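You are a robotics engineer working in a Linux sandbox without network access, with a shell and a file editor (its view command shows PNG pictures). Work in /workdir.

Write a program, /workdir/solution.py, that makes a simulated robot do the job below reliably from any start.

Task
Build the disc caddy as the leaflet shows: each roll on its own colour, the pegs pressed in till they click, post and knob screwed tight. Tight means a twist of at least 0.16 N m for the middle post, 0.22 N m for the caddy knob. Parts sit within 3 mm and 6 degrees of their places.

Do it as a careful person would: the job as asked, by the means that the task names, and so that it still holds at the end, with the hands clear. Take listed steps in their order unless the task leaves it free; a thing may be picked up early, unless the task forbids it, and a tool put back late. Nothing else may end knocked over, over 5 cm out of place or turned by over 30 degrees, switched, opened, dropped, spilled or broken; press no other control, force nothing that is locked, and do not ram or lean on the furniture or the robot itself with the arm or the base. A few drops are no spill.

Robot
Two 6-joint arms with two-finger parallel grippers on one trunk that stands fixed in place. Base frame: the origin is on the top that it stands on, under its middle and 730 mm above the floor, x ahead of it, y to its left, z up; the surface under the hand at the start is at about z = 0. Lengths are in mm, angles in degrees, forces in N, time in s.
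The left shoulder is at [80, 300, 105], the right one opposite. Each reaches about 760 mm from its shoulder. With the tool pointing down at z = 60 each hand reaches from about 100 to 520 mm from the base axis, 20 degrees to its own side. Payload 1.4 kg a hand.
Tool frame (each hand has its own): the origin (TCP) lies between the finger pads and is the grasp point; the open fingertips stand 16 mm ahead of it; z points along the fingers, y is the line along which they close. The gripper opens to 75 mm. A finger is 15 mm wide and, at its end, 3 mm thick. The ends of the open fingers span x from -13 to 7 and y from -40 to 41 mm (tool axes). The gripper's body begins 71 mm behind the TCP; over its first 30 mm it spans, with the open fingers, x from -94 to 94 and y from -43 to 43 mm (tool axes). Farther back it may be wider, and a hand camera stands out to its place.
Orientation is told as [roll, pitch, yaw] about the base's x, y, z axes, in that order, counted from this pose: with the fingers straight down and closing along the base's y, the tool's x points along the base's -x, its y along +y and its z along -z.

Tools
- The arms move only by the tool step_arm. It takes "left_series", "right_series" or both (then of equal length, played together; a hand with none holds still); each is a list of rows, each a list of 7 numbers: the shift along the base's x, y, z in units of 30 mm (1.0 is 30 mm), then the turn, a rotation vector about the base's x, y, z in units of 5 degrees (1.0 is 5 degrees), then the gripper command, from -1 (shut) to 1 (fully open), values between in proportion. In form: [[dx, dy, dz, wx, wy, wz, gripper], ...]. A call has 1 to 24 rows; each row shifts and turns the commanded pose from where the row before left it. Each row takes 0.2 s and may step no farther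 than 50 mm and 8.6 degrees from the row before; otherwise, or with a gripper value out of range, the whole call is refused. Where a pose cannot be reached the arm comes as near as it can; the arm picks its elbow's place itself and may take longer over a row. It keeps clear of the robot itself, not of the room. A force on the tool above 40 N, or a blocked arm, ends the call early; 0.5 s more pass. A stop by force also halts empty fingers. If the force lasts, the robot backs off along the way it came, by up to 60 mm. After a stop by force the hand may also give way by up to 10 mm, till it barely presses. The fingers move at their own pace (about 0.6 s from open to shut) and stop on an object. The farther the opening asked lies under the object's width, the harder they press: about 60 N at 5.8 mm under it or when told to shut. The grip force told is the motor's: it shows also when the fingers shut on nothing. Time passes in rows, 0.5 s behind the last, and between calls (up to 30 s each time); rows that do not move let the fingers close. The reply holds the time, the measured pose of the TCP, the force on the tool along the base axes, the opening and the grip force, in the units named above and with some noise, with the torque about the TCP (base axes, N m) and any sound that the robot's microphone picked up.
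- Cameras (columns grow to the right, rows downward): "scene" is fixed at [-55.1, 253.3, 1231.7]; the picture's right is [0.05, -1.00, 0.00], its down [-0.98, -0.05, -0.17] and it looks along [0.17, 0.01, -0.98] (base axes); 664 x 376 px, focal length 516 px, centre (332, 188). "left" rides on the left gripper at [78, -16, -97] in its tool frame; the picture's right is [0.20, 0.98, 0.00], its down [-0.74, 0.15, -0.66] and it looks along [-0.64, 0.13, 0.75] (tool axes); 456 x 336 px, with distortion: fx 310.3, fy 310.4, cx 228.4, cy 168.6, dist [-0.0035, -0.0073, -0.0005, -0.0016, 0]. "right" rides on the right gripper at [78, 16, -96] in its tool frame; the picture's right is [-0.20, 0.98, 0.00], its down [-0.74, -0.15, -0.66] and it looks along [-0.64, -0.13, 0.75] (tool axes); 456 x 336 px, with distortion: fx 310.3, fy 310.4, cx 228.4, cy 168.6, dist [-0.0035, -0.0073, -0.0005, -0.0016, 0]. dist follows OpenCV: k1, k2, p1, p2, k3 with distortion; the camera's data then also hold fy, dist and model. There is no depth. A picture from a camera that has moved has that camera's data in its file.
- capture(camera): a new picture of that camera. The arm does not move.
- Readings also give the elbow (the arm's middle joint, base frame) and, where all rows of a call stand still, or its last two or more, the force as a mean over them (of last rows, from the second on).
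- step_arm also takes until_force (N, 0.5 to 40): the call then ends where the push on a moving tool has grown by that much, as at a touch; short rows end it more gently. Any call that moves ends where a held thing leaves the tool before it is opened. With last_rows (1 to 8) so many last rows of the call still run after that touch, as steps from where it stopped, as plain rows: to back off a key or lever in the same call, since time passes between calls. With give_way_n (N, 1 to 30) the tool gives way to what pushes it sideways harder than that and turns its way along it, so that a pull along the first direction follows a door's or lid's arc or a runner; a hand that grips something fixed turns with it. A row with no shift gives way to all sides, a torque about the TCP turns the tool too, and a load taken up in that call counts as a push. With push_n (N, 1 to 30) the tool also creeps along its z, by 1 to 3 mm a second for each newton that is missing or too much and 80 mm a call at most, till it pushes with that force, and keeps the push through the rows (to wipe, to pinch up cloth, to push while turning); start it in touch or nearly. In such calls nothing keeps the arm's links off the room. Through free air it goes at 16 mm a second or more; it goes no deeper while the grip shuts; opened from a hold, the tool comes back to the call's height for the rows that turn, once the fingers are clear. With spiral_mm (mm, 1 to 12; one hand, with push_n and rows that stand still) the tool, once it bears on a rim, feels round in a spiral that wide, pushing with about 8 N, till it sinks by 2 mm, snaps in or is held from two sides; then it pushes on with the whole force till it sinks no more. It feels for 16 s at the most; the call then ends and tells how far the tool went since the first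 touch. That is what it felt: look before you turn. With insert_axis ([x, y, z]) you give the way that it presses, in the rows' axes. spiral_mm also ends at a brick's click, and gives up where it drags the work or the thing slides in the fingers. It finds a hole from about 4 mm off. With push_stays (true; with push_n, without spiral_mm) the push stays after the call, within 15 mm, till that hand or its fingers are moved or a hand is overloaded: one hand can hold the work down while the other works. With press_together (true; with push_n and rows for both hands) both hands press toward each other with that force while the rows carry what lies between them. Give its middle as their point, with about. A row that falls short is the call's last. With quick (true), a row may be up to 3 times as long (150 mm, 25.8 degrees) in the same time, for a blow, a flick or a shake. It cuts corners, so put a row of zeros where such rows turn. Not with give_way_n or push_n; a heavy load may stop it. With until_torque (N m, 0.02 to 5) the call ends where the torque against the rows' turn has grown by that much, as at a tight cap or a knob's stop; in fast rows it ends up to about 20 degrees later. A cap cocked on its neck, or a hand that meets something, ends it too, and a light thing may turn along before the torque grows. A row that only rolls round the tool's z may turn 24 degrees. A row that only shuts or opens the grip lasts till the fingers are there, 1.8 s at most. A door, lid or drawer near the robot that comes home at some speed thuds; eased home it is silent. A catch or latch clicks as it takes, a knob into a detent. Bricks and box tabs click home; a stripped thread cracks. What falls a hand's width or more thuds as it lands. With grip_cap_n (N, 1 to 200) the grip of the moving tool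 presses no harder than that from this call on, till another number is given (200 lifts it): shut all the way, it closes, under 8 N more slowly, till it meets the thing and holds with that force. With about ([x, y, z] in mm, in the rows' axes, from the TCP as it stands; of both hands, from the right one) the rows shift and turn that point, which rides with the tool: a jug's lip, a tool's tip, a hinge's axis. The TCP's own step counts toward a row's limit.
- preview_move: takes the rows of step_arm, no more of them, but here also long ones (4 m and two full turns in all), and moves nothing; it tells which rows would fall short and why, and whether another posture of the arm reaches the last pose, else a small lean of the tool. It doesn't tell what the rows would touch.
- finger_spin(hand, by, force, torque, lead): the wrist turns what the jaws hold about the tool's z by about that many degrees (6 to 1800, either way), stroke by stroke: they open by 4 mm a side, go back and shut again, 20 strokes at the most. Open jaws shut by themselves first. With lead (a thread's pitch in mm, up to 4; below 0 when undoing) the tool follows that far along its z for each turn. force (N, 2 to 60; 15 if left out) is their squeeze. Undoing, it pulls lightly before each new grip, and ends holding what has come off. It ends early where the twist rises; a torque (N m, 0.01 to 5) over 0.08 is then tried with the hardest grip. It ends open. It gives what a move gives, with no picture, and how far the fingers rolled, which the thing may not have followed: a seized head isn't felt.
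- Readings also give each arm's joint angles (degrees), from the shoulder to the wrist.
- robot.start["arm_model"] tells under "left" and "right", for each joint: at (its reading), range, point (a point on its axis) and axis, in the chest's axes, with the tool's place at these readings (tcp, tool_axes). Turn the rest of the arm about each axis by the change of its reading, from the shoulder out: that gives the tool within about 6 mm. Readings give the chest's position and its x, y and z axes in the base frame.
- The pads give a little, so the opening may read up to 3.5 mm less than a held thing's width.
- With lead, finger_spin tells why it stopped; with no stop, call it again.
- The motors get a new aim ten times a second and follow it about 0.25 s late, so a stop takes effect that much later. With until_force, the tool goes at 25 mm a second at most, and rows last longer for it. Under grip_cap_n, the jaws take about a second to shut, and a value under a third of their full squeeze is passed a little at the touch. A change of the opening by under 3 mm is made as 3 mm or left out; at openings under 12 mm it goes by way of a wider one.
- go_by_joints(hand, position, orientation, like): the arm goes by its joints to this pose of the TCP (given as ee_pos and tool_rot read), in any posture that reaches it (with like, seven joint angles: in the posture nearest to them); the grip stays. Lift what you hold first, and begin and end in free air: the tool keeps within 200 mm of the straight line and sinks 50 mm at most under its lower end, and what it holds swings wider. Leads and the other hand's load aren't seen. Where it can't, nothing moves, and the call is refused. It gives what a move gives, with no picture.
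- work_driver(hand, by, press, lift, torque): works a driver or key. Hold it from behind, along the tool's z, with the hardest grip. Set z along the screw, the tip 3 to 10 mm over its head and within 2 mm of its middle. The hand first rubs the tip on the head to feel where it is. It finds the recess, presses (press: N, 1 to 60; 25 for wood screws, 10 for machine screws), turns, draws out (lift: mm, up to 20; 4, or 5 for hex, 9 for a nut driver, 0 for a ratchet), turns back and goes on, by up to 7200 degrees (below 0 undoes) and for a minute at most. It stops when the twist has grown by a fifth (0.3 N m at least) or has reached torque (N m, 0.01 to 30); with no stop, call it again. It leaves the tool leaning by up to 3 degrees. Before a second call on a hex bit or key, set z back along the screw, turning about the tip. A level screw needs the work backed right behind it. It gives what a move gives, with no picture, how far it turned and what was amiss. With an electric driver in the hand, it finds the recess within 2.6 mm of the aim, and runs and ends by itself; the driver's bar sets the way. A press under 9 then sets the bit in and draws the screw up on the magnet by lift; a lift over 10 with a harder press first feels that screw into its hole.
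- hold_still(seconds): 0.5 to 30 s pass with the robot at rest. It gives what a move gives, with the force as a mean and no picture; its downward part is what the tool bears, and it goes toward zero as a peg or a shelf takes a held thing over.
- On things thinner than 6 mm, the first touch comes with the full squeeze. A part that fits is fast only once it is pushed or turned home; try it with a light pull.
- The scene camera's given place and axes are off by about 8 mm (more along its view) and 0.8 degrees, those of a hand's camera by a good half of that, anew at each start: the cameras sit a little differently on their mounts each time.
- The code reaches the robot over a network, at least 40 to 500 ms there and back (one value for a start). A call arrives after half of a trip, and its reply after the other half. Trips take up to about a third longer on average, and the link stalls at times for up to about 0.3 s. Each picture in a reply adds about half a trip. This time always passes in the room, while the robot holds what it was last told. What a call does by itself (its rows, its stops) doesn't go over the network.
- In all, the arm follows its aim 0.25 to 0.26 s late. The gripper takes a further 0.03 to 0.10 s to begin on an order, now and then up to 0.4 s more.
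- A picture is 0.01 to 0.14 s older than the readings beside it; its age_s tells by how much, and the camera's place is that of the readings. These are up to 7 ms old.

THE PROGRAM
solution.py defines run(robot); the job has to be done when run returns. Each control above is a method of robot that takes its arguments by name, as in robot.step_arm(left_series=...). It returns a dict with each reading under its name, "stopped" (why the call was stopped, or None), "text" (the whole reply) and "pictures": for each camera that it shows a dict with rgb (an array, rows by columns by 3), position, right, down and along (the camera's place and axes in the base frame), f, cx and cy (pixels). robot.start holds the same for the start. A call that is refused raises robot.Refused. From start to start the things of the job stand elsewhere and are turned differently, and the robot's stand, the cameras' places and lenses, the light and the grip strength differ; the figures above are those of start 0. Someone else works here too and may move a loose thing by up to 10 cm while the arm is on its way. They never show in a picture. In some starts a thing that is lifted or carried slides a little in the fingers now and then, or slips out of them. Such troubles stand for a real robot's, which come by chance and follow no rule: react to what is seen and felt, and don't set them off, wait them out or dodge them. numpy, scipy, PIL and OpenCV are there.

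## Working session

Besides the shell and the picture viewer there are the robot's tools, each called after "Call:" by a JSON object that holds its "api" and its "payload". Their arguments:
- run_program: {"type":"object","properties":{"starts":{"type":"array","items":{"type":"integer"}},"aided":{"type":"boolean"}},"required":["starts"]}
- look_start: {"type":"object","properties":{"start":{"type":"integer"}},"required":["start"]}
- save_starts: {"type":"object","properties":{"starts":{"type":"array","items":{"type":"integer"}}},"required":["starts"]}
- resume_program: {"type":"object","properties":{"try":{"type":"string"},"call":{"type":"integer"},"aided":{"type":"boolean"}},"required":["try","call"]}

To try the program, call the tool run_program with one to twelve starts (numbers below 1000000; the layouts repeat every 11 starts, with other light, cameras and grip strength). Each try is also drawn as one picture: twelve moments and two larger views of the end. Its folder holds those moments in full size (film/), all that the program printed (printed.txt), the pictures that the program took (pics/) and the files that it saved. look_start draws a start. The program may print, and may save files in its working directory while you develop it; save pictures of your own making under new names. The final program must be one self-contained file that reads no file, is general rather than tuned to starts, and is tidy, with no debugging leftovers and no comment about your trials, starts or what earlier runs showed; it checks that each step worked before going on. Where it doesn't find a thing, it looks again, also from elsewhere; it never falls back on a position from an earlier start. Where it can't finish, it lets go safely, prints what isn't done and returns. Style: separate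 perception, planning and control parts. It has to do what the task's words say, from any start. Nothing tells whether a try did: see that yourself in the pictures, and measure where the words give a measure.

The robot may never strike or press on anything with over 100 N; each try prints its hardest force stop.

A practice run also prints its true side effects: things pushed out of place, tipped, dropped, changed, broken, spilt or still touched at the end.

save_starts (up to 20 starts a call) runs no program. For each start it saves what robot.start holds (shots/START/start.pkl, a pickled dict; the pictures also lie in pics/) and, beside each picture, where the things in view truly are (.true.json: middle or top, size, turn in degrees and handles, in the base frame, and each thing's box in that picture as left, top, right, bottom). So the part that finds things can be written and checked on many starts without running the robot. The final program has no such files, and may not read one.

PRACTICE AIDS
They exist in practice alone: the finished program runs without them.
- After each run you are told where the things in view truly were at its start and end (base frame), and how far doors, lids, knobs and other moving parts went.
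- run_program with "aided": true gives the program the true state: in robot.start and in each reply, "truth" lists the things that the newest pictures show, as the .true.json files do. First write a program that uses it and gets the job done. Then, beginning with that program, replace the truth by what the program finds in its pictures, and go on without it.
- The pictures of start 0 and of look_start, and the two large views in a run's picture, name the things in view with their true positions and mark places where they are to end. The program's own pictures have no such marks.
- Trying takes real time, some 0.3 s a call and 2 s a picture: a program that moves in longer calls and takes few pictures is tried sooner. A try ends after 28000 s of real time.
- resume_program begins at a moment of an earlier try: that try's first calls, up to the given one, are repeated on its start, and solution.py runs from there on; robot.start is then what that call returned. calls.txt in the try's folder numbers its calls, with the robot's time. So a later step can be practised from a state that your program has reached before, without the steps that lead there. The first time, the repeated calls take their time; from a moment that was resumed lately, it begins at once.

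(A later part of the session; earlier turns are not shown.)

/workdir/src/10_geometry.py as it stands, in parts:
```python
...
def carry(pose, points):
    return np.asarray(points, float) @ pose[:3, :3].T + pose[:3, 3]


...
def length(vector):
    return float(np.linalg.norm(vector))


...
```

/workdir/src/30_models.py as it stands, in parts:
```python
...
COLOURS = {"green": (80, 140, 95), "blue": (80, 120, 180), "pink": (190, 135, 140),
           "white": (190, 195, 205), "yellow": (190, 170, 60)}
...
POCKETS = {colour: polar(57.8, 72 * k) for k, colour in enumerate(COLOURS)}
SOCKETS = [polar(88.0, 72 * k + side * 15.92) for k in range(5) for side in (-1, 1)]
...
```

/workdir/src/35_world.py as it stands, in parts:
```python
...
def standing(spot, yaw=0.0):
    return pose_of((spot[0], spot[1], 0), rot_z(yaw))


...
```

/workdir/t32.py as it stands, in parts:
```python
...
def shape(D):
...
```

View /workdir/tmp/m.png

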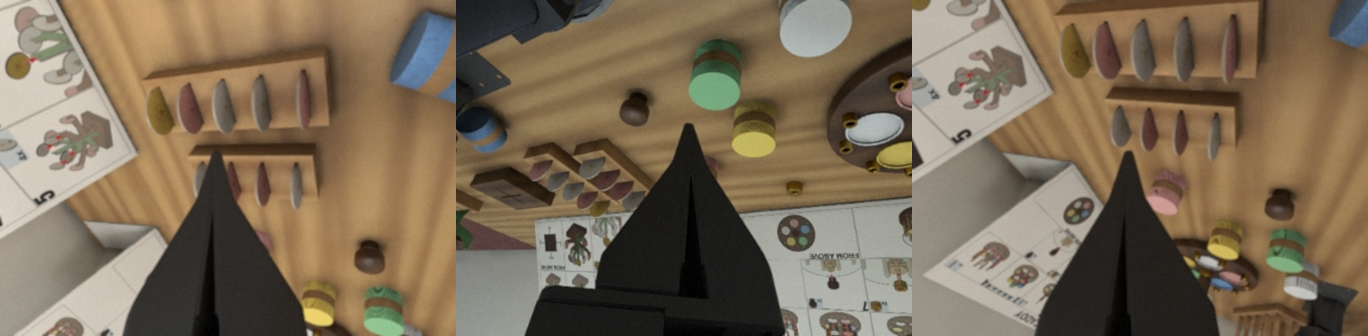

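```bash
cd /workdir && cat > t99.py <<'E'
from dev import *
D={217:((283,153,-83),[(225,146),(272,96),(333,127),(324,193),(258,206)],(282,153),(283,154),[(328,229),(224,220),(201,119),(291,66),(369,134),(361,194),(268,241),(195,167)]),
218:((260,47,-88),[(203,47),(245,-9),(309,14),(307,82),(242,103)],(261,47),(260,47),[(317,-21),(213,-28),(175,69),(255,135),(344,19),(260,-41),(176,21),(209,119)]),
219:((297,262,-93),[(238,265),(276,208),(341,226),(346,293),(283,318)],(297,262),(296,262),[(347,190),(243,192),(213,291),(298,350),(381,288),(378,227),(289,174),(211,243)]),
220:((283,427,-92),[(226,430),(264,372),(328,391),(331,458),(267,482)],(283,426),(283,427),[(334,355),(231,356),(199,455),(283,515),(340,494),(367,454),(364,393),(276,339)]),
221:((271,271,-95),[(213,275),(249,218),(313,233),(319,302),(257,327)],(271,272),(270,271),[(331,336),(228,349),(184,255),(260,184),(350,234),(356,294),(275,359),(188,303)]),
222:((322,357,-95),[(265,362),(300,304),(367,320),(372,387),(310,414)],(322,357),(321,357),[(407,380),(370,283),(267,288),(240,389),(311,269),(235,340),(279,434),(382,421)]),
223:((296,276,-91),[(239,277),(276,222),(342,242),(345,309),(279,331)],(296,276),(296,276),[(353,344),(249,351),(211,254),(291,188),(379,244),(380,304),(295,364),(212,302)]),
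224:((318,265,-88),[(260,262),(302,210),(366,232),(363,300),(297,319)],(318,265),(318,265),[(399,298),(311,353),(232,286),(271,190),(374,197),(266,336),(234,237),(318,177)]),
226:((248,312,-97),[(191,319),(224,261),(289,272),(300,339),(237,368)],(249,312),(248,312),[(294,236),(190,245),(167,347),(256,400),(311,374),(334,332),(327,272),(234,225)]),
227:((281,265,-92),[(224,267),(261,210),(326,230),(329,297),(265,321)],(281,266),(281,265),[(365,293),(333,194),(229,194),(197,293),(281,354),(363,232),(274,177),(195,244)]),
228:((283,153,-83),[(224,147),(272,95),(332,125),(324,193),(256,206)],(283,153),(283,153),[(345,92),(243,74),(195,167),(268,241),(327,229),(361,194),(369,134),(291,66)])}
for s,(b,rolls,lid,col,pegs) in D.items():
    best=None
    for off in (0,90,180,270):
        P=standing(b,b[2]+off); pk=carry(P,[POCKETS[c] for c in COLOURS])[:,:2]; so=carry(P,SOCKETS)[:,:2]
        d=[np.linalg.norm(pk-r,axis=1) for r in rolls]
        e=(max(x.min() for x in d),max(np.linalg.norm(so-p,axis=1).min() for p in pegs),[COLOURS[x.argmin()] for x in d])
        best=e if best is None or e[0]<best[0] else best
    print(s,'roll %.1f peg %.1f'%best[:2],'lid %.1f collar %.1f'%(length(np.subtract(lid,b[:2])),length(np.subtract(col,b[:2]))),best[2])
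ims=[]
for s in range(217,229):
    f=sorted(glob.glob(f'runs/085_start{s}/film/*.png'))[-1]; im=cv2.imread(f); im=cv2.resize(im,(480,int(480*im.shape[0]/im.shape[1])),interpolation=cv2.INTER_AREA); cv2.putText(im,str(s),(5,45),0,0.8,(0,255,255),2); ims.append(im)
cv2.imwrite('tmp/m.png',np.vstack([np.hstack(ims[k:k+3]) for k in range(0,12,3)]))
E
python3 t99.py
```

```text
Traceback (most recent call last):
  File "/workdir/t99.py", line 18, in <module>
    e=(max(x.min() for x in d),max(np.linalg.norm(so-p,axis=1).min() for p in pegs),[COLOURS[x.argmin()] for x in d])
                                                                                     ~~~~~~~^^^^^^^^^^^^
KeyError: np.int64(4)
```

View /workdir/tmp/m.png

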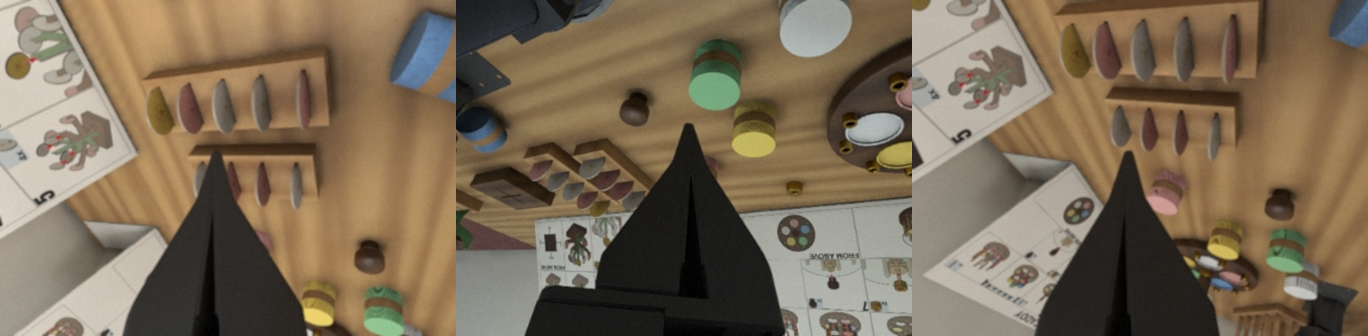

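```bash
cd /workdir && cmp solution.py bak/solution_final3.py && echo same && wc -l solution.py && cat t99.py && ls | head -100
```

```text
same
2380 solution.py
from dev import *
D={217:((283,153,-83),[(225,146),(272,96),(333,127),(324,193),(258,206)],(282,153),(283,154),[(328,229),(224,220),(201,119),(291,66),(369,134),(361,194),(268,241),(195,167)]),
218:((260,47,-88),[(203,47),(245,-9),(309,14),(307,82),(242,103)],(261,47),(260,47),[(317,-21),(213,-28),(175,69),(255,135),(344,19),(260,-41),(176,21),(209,119)]),
219:((297,262,-93),[(238,265),(276,208),(341,226),(346,293),(283,318)],(297,262),(296,262),[(347,190),(243,192),(213,291),(298,350),(381,288),(378,227),(289,174),(211,243)]),
220:((283,427,-92),[(226,430),(264,372),(328,391),(331,458),(267,482)],(283,426),(283,427),[(334,355),(231,356),(199,455),(283,515),(340,494),(367,454),(364,393),(276,339)]),
221:((271,271,-95),[(213,275),(249,218),(313,233),(319,302),(257,327)],(271,272),(270,271),[(331,336),(228,349),(184,255),(260,184),(350,234),(356,294),(275,359),(188,303)]),
222:((322,357,-95),[(265,362),(300,304),(367,320),(372,387),(310,414)],(322,357),(321,357),[(407,380),(370,283),(267,288),(240,389),(311,269),(235,340),(279,434),(382,421)]),
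223:((296,276,-91),[(239,277),(276,222),(342,242),(345,309),(279,331)],(296,276),(296,276),[(353,344),(249,351),(211,254),(291,188),(379,244),(380,304),(295,364),(212,302)]),
224:((318,265,-88),[(260,262),(302,210),(366,232),(363,300),(297,319)],(318,265),(318,265),[(399,298),(311,353),(232,286),(271,190),(374,197),(266,336),(234,237),(318,177)]),
226:((248,312,-97),[(191,319),(224,261),(289,272),(300,339),(237,368)],(249,312),(248,312),[(294,236),(190,245),(167,347),(256,400),(311,374),(334,332),(327,272),(234,225)]),
227:((281,265,-92),[(224,267),(261,210),(326,230),(329,297),(265,321)],(281,266),(281,265),[(365,293),(333,194),(229,194),(197,293),(281,354),(363,232),(274,177),(195,244)]),
228:((283,153,-83),[(224,147),(272,95),(332,125),(324,193),(256,206)],(283,153),(283,153),[(345,92),(243,74),(195,167),(268,241),(327,229),(361,194),(369,134),(291,66)])}
for s,(b,rolls,lid,col,pegs) in D.items():
    best=None
    for off in (0,90,180,270):
        P=standing(b,b[2]+off); pk=carry(P,[POCKETS[c] for c in COLOURS])[:,:2]; so=carry(P,SOCKETS)[:,:2]
        d=[np.linalg.norm(pk-r,axis=1) for r in rolls]
        e=(max(x.min() for x in d),max(np.linalg.norm(so-p,axis=1).min() for p in pegs),[COLOURS[x.argmin()] for x in d])
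        best=e if best is None or e[0]<best[0] else best
    print(s,'roll %.1f peg %.1f'%best[:2],'lid %.1f collar %.1f'%(length(np.subtract(lid,b[:2])),length(np.subtract(col,b[:2]))),best[2])
ims=[]
for s in range(217,229):
    f=sorted(glob.glob(f'runs/085_start{s}/film/*.png'))[-1]; im=cv2.imread(f); im=cv2.resize(im,(480,int(480*im.shape[0]/im.shape[1])),interpolation=cv2.INTER_AREA); cv2.putText(im,str(s),(5,45),0,0.8,(0,255,255),2); ims.append(im)
cv2.imwrite('tmp/m.png',np.vstack([np.hstack(ims[k:k+3]) for k in range(0,12,3)]))
__pycache__
bak
bk.sh
dev.py
devba.py
devlog.py
devpeaks.txt
e1.py
e2.py
e3.py
e4.py
e5.py
ed.py
explib.py
f_drop.py
f_look.py
f_pegs.py
f_rod.py
f_stop.py
fake.py
final.sh
m1.py
m2.py
m3.py
m4.py
mk.sh
mont.py
nt.sh
old
p_mast.py
p_self.py
pics
pk.sh
runs
shots
show.py
sm.sh
solution.py
src
start0
synth.py
t10.py
t11.py
t12.py
t13.py
t14.py
t15.py
t16.py
t17.py
t18.py
t19.py
t20.py
t21.py
t22.py
t23.py
t24.py
t25.py
t26.py
t27.py
t28.py
t29.py
t30.py
t31.py
t32.py
t33.py
t34.py
t35.py
t36.py
t37.py
t38.py
t4.py
t40.py
t41.py
t42.py
t43.py
t44.py
t45.py
t46.py
t47.py
t48.py
t49.py
t5.py
t50.py
t51.py
t52.py
t53.py
t54.py
t55.py
t56.py
t57.py
t58.py
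t6.py
t60.py
t61.py
t62.py
t63.py
t64.py
t65.py
t66.py
t67.py
```

```bash
cd /workdir && sed -i 's/\[COLOURS\[x.argmin()\] for x in d\]/[list(COLOURS)[x.argmin()] for x in d]/' t99.py && rm -f tmp/m.png && python3 t99.py; ls -la tmp/m.png; cmp solution.py bak/solution_final3.py && echo same; ls runs/085_start228 runs/085_start228/film
```

```text
217 roll 2.1 peg 1.6 lid 1.0 collar 1.0 ['green', 'blue', 'pink', 'white', 'yellow']
218 roll 2.4 peg 1.3 lid 1.0 collar 0.0 ['green', 'blue', 'pink', 'white', 'yellow']
219 roll 1.3 peg 1.2 lid 0.0 collar 1.0 ['green', 'blue', 'pink', 'white', 'yellow']
220 roll 1.3 peg 1.2 lid 1.0 collar 0.0 ['green', 'blue', 'pink', 'white', 'yellow']
221 roll 2.0 peg 1.1 lid 1.0 collar 1.0 ['green', 'blue', 'pink', 'white', 'yellow']
222 roll 1.7 peg 0.7 lid 0.0 collar 1.0 ['green', 'blue', 'pink', 'white', 'yellow']
223 roll 1.7 peg 1.6 lid 0.0 collar 0.0 ['green', 'blue', 'pink', 'white', 'yellow']
224 roll 1.3 peg 1.0 lid 0.0 collar 0.0 ['green', 'blue', 'pink', 'white', 'yellow']
226 roll 1.8 peg 0.9 lid 1.0 collar 0.0 ['green', 'blue', 'pink', 'white', 'yellow']
227 roll 0.8 peg 1.0 lid 1.0 collar 0.0 ['green', 'blue', 'pink', 'white', 'yellow']
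228 roll 2.6 peg 1.6 lid 0.0 collar 0.0 ['green', 'blue', 'pink', 'white', 'yellow']
-rw-r--r-- 1 agent agent 1846458 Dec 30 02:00 tmp/m.png
same
runs/085_start228:
calls.txt
film
film.png
pics
printed.txt
solution.py

runs/085_start228/film:
00_0s.png
01_44s.png
02_90s.png
03_172s.png
04_240s.png
05_354s.png
06_545s.png
07_748s.png
08_970s.png
09_1133s.png
10_1328s.png
11_1501s.png
```

```bash
cd /workdir && for s in $(seq 217 228); do echo "== $s"; cat runs/085_start$s/printed.txt | tail -12; done
```

```text
== 217
The caddy is built.
== 218
Trouble: stopped on the way: stopped in row 4 (left hand): the held thing left the tool; the commanded pose is now the measured one
Trouble: the knob cannot be taken
The caddy is built.
== 219
Trouble: the blue roll is not where it was
The caddy is built.
== 220
The caddy is built.
== 221
The caddy is built.
== 222
The caddy is built.
== 223
The caddy is built.
== 224
The caddy is built.
== 225
Trouble: the blue roll is not found
Trouble: the blue roll is not found
Trouble: the blue roll is not found
Trouble: the blue roll is not found
Trouble: the blue roll is not found
Trouble: the blue roll is not found
Trouble: the blue roll is not found
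Trouble: the blue roll is not found
Trouble: the blue roll is not found
Trouble: the blue roll is not found
Stopped: too many attempts at one step
Not done: green roll, blue roll, pink roll, white roll, yellow roll, peg, peg, peg, peg, peg, peg, peg, peg, peg, peg, lid, collar, knob
== 226
Trouble: the white roll is not where it was
The caddy is built.
== 227
The caddy is built.
== 228
Trouble: stopped on the way: stopped in row 4 (left hand): the held thing left the tool; the commanded pose is now the measured one
Trouble: the post hangs by its thin end
The caddy is built.
```

View /workdir/tmp/m.png

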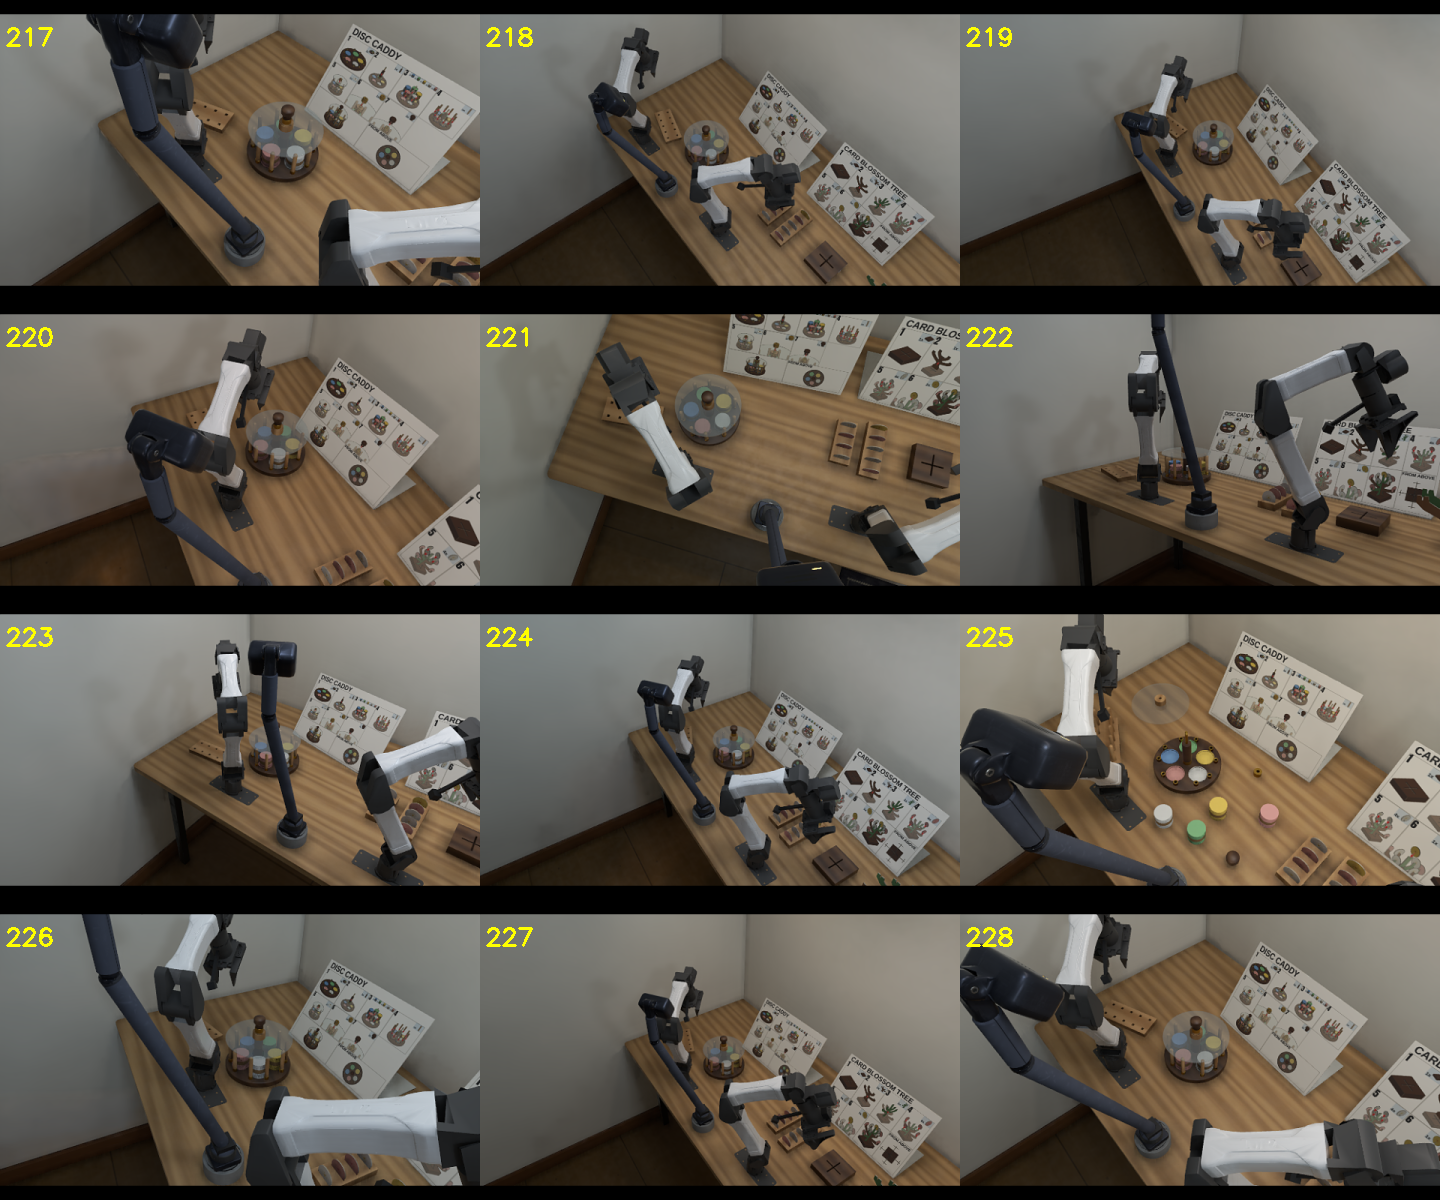

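```bash
cd /workdir && head -3 runs/085_start225/printed.txt; wc -l runs/085_start2*/printed.txt; for s in 218 225 228; do echo "== $s"; grep -n -i "left the tool\|thud" runs/085_start$s/calls.txt | cut -c1-260 | head; done; echo; grep -l -i "thud\|crack" runs/085_start*/calls.txt; head -3 runs/085_start228/calls.txt | cut -c1-200; cmp solution.py runs/085_start228/solution.py && echo "solution = tried file"; grep -n -i "open(\|pickle\|truth\|imwrite\|imread" solution.py
```

```text
Trouble: stopped on the way: stopped in row 8 (left hand): the held thing left the tool; the commanded pose is now the measured one
Trouble: the blue roll is not found
Trouble: the blue roll is not found
   1 runs/085_start217/printed.txt
   3 runs/085_start218/printed.txt
   2 runs/085_start219/printed.txt
   1 runs/085_start220/printed.txt
   1 runs/085_start221/printed.txt
   1 runs/085_start222/printed.txt
   1 runs/085_start223/printed.txt
   1 runs/085_start224/printed.txt
  14 runs/085_start225/printed.txt
   2 runs/085_start226/printed.txt
   1 runs/085_start227/printed.txt
   3 runs/085_start228/printed.txt
  31 total
== 218
== 225
== 228

1 2.1 s step_arm
2 4.8 s step_arm
3 6.4 s step_arm
solution = tried file
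```

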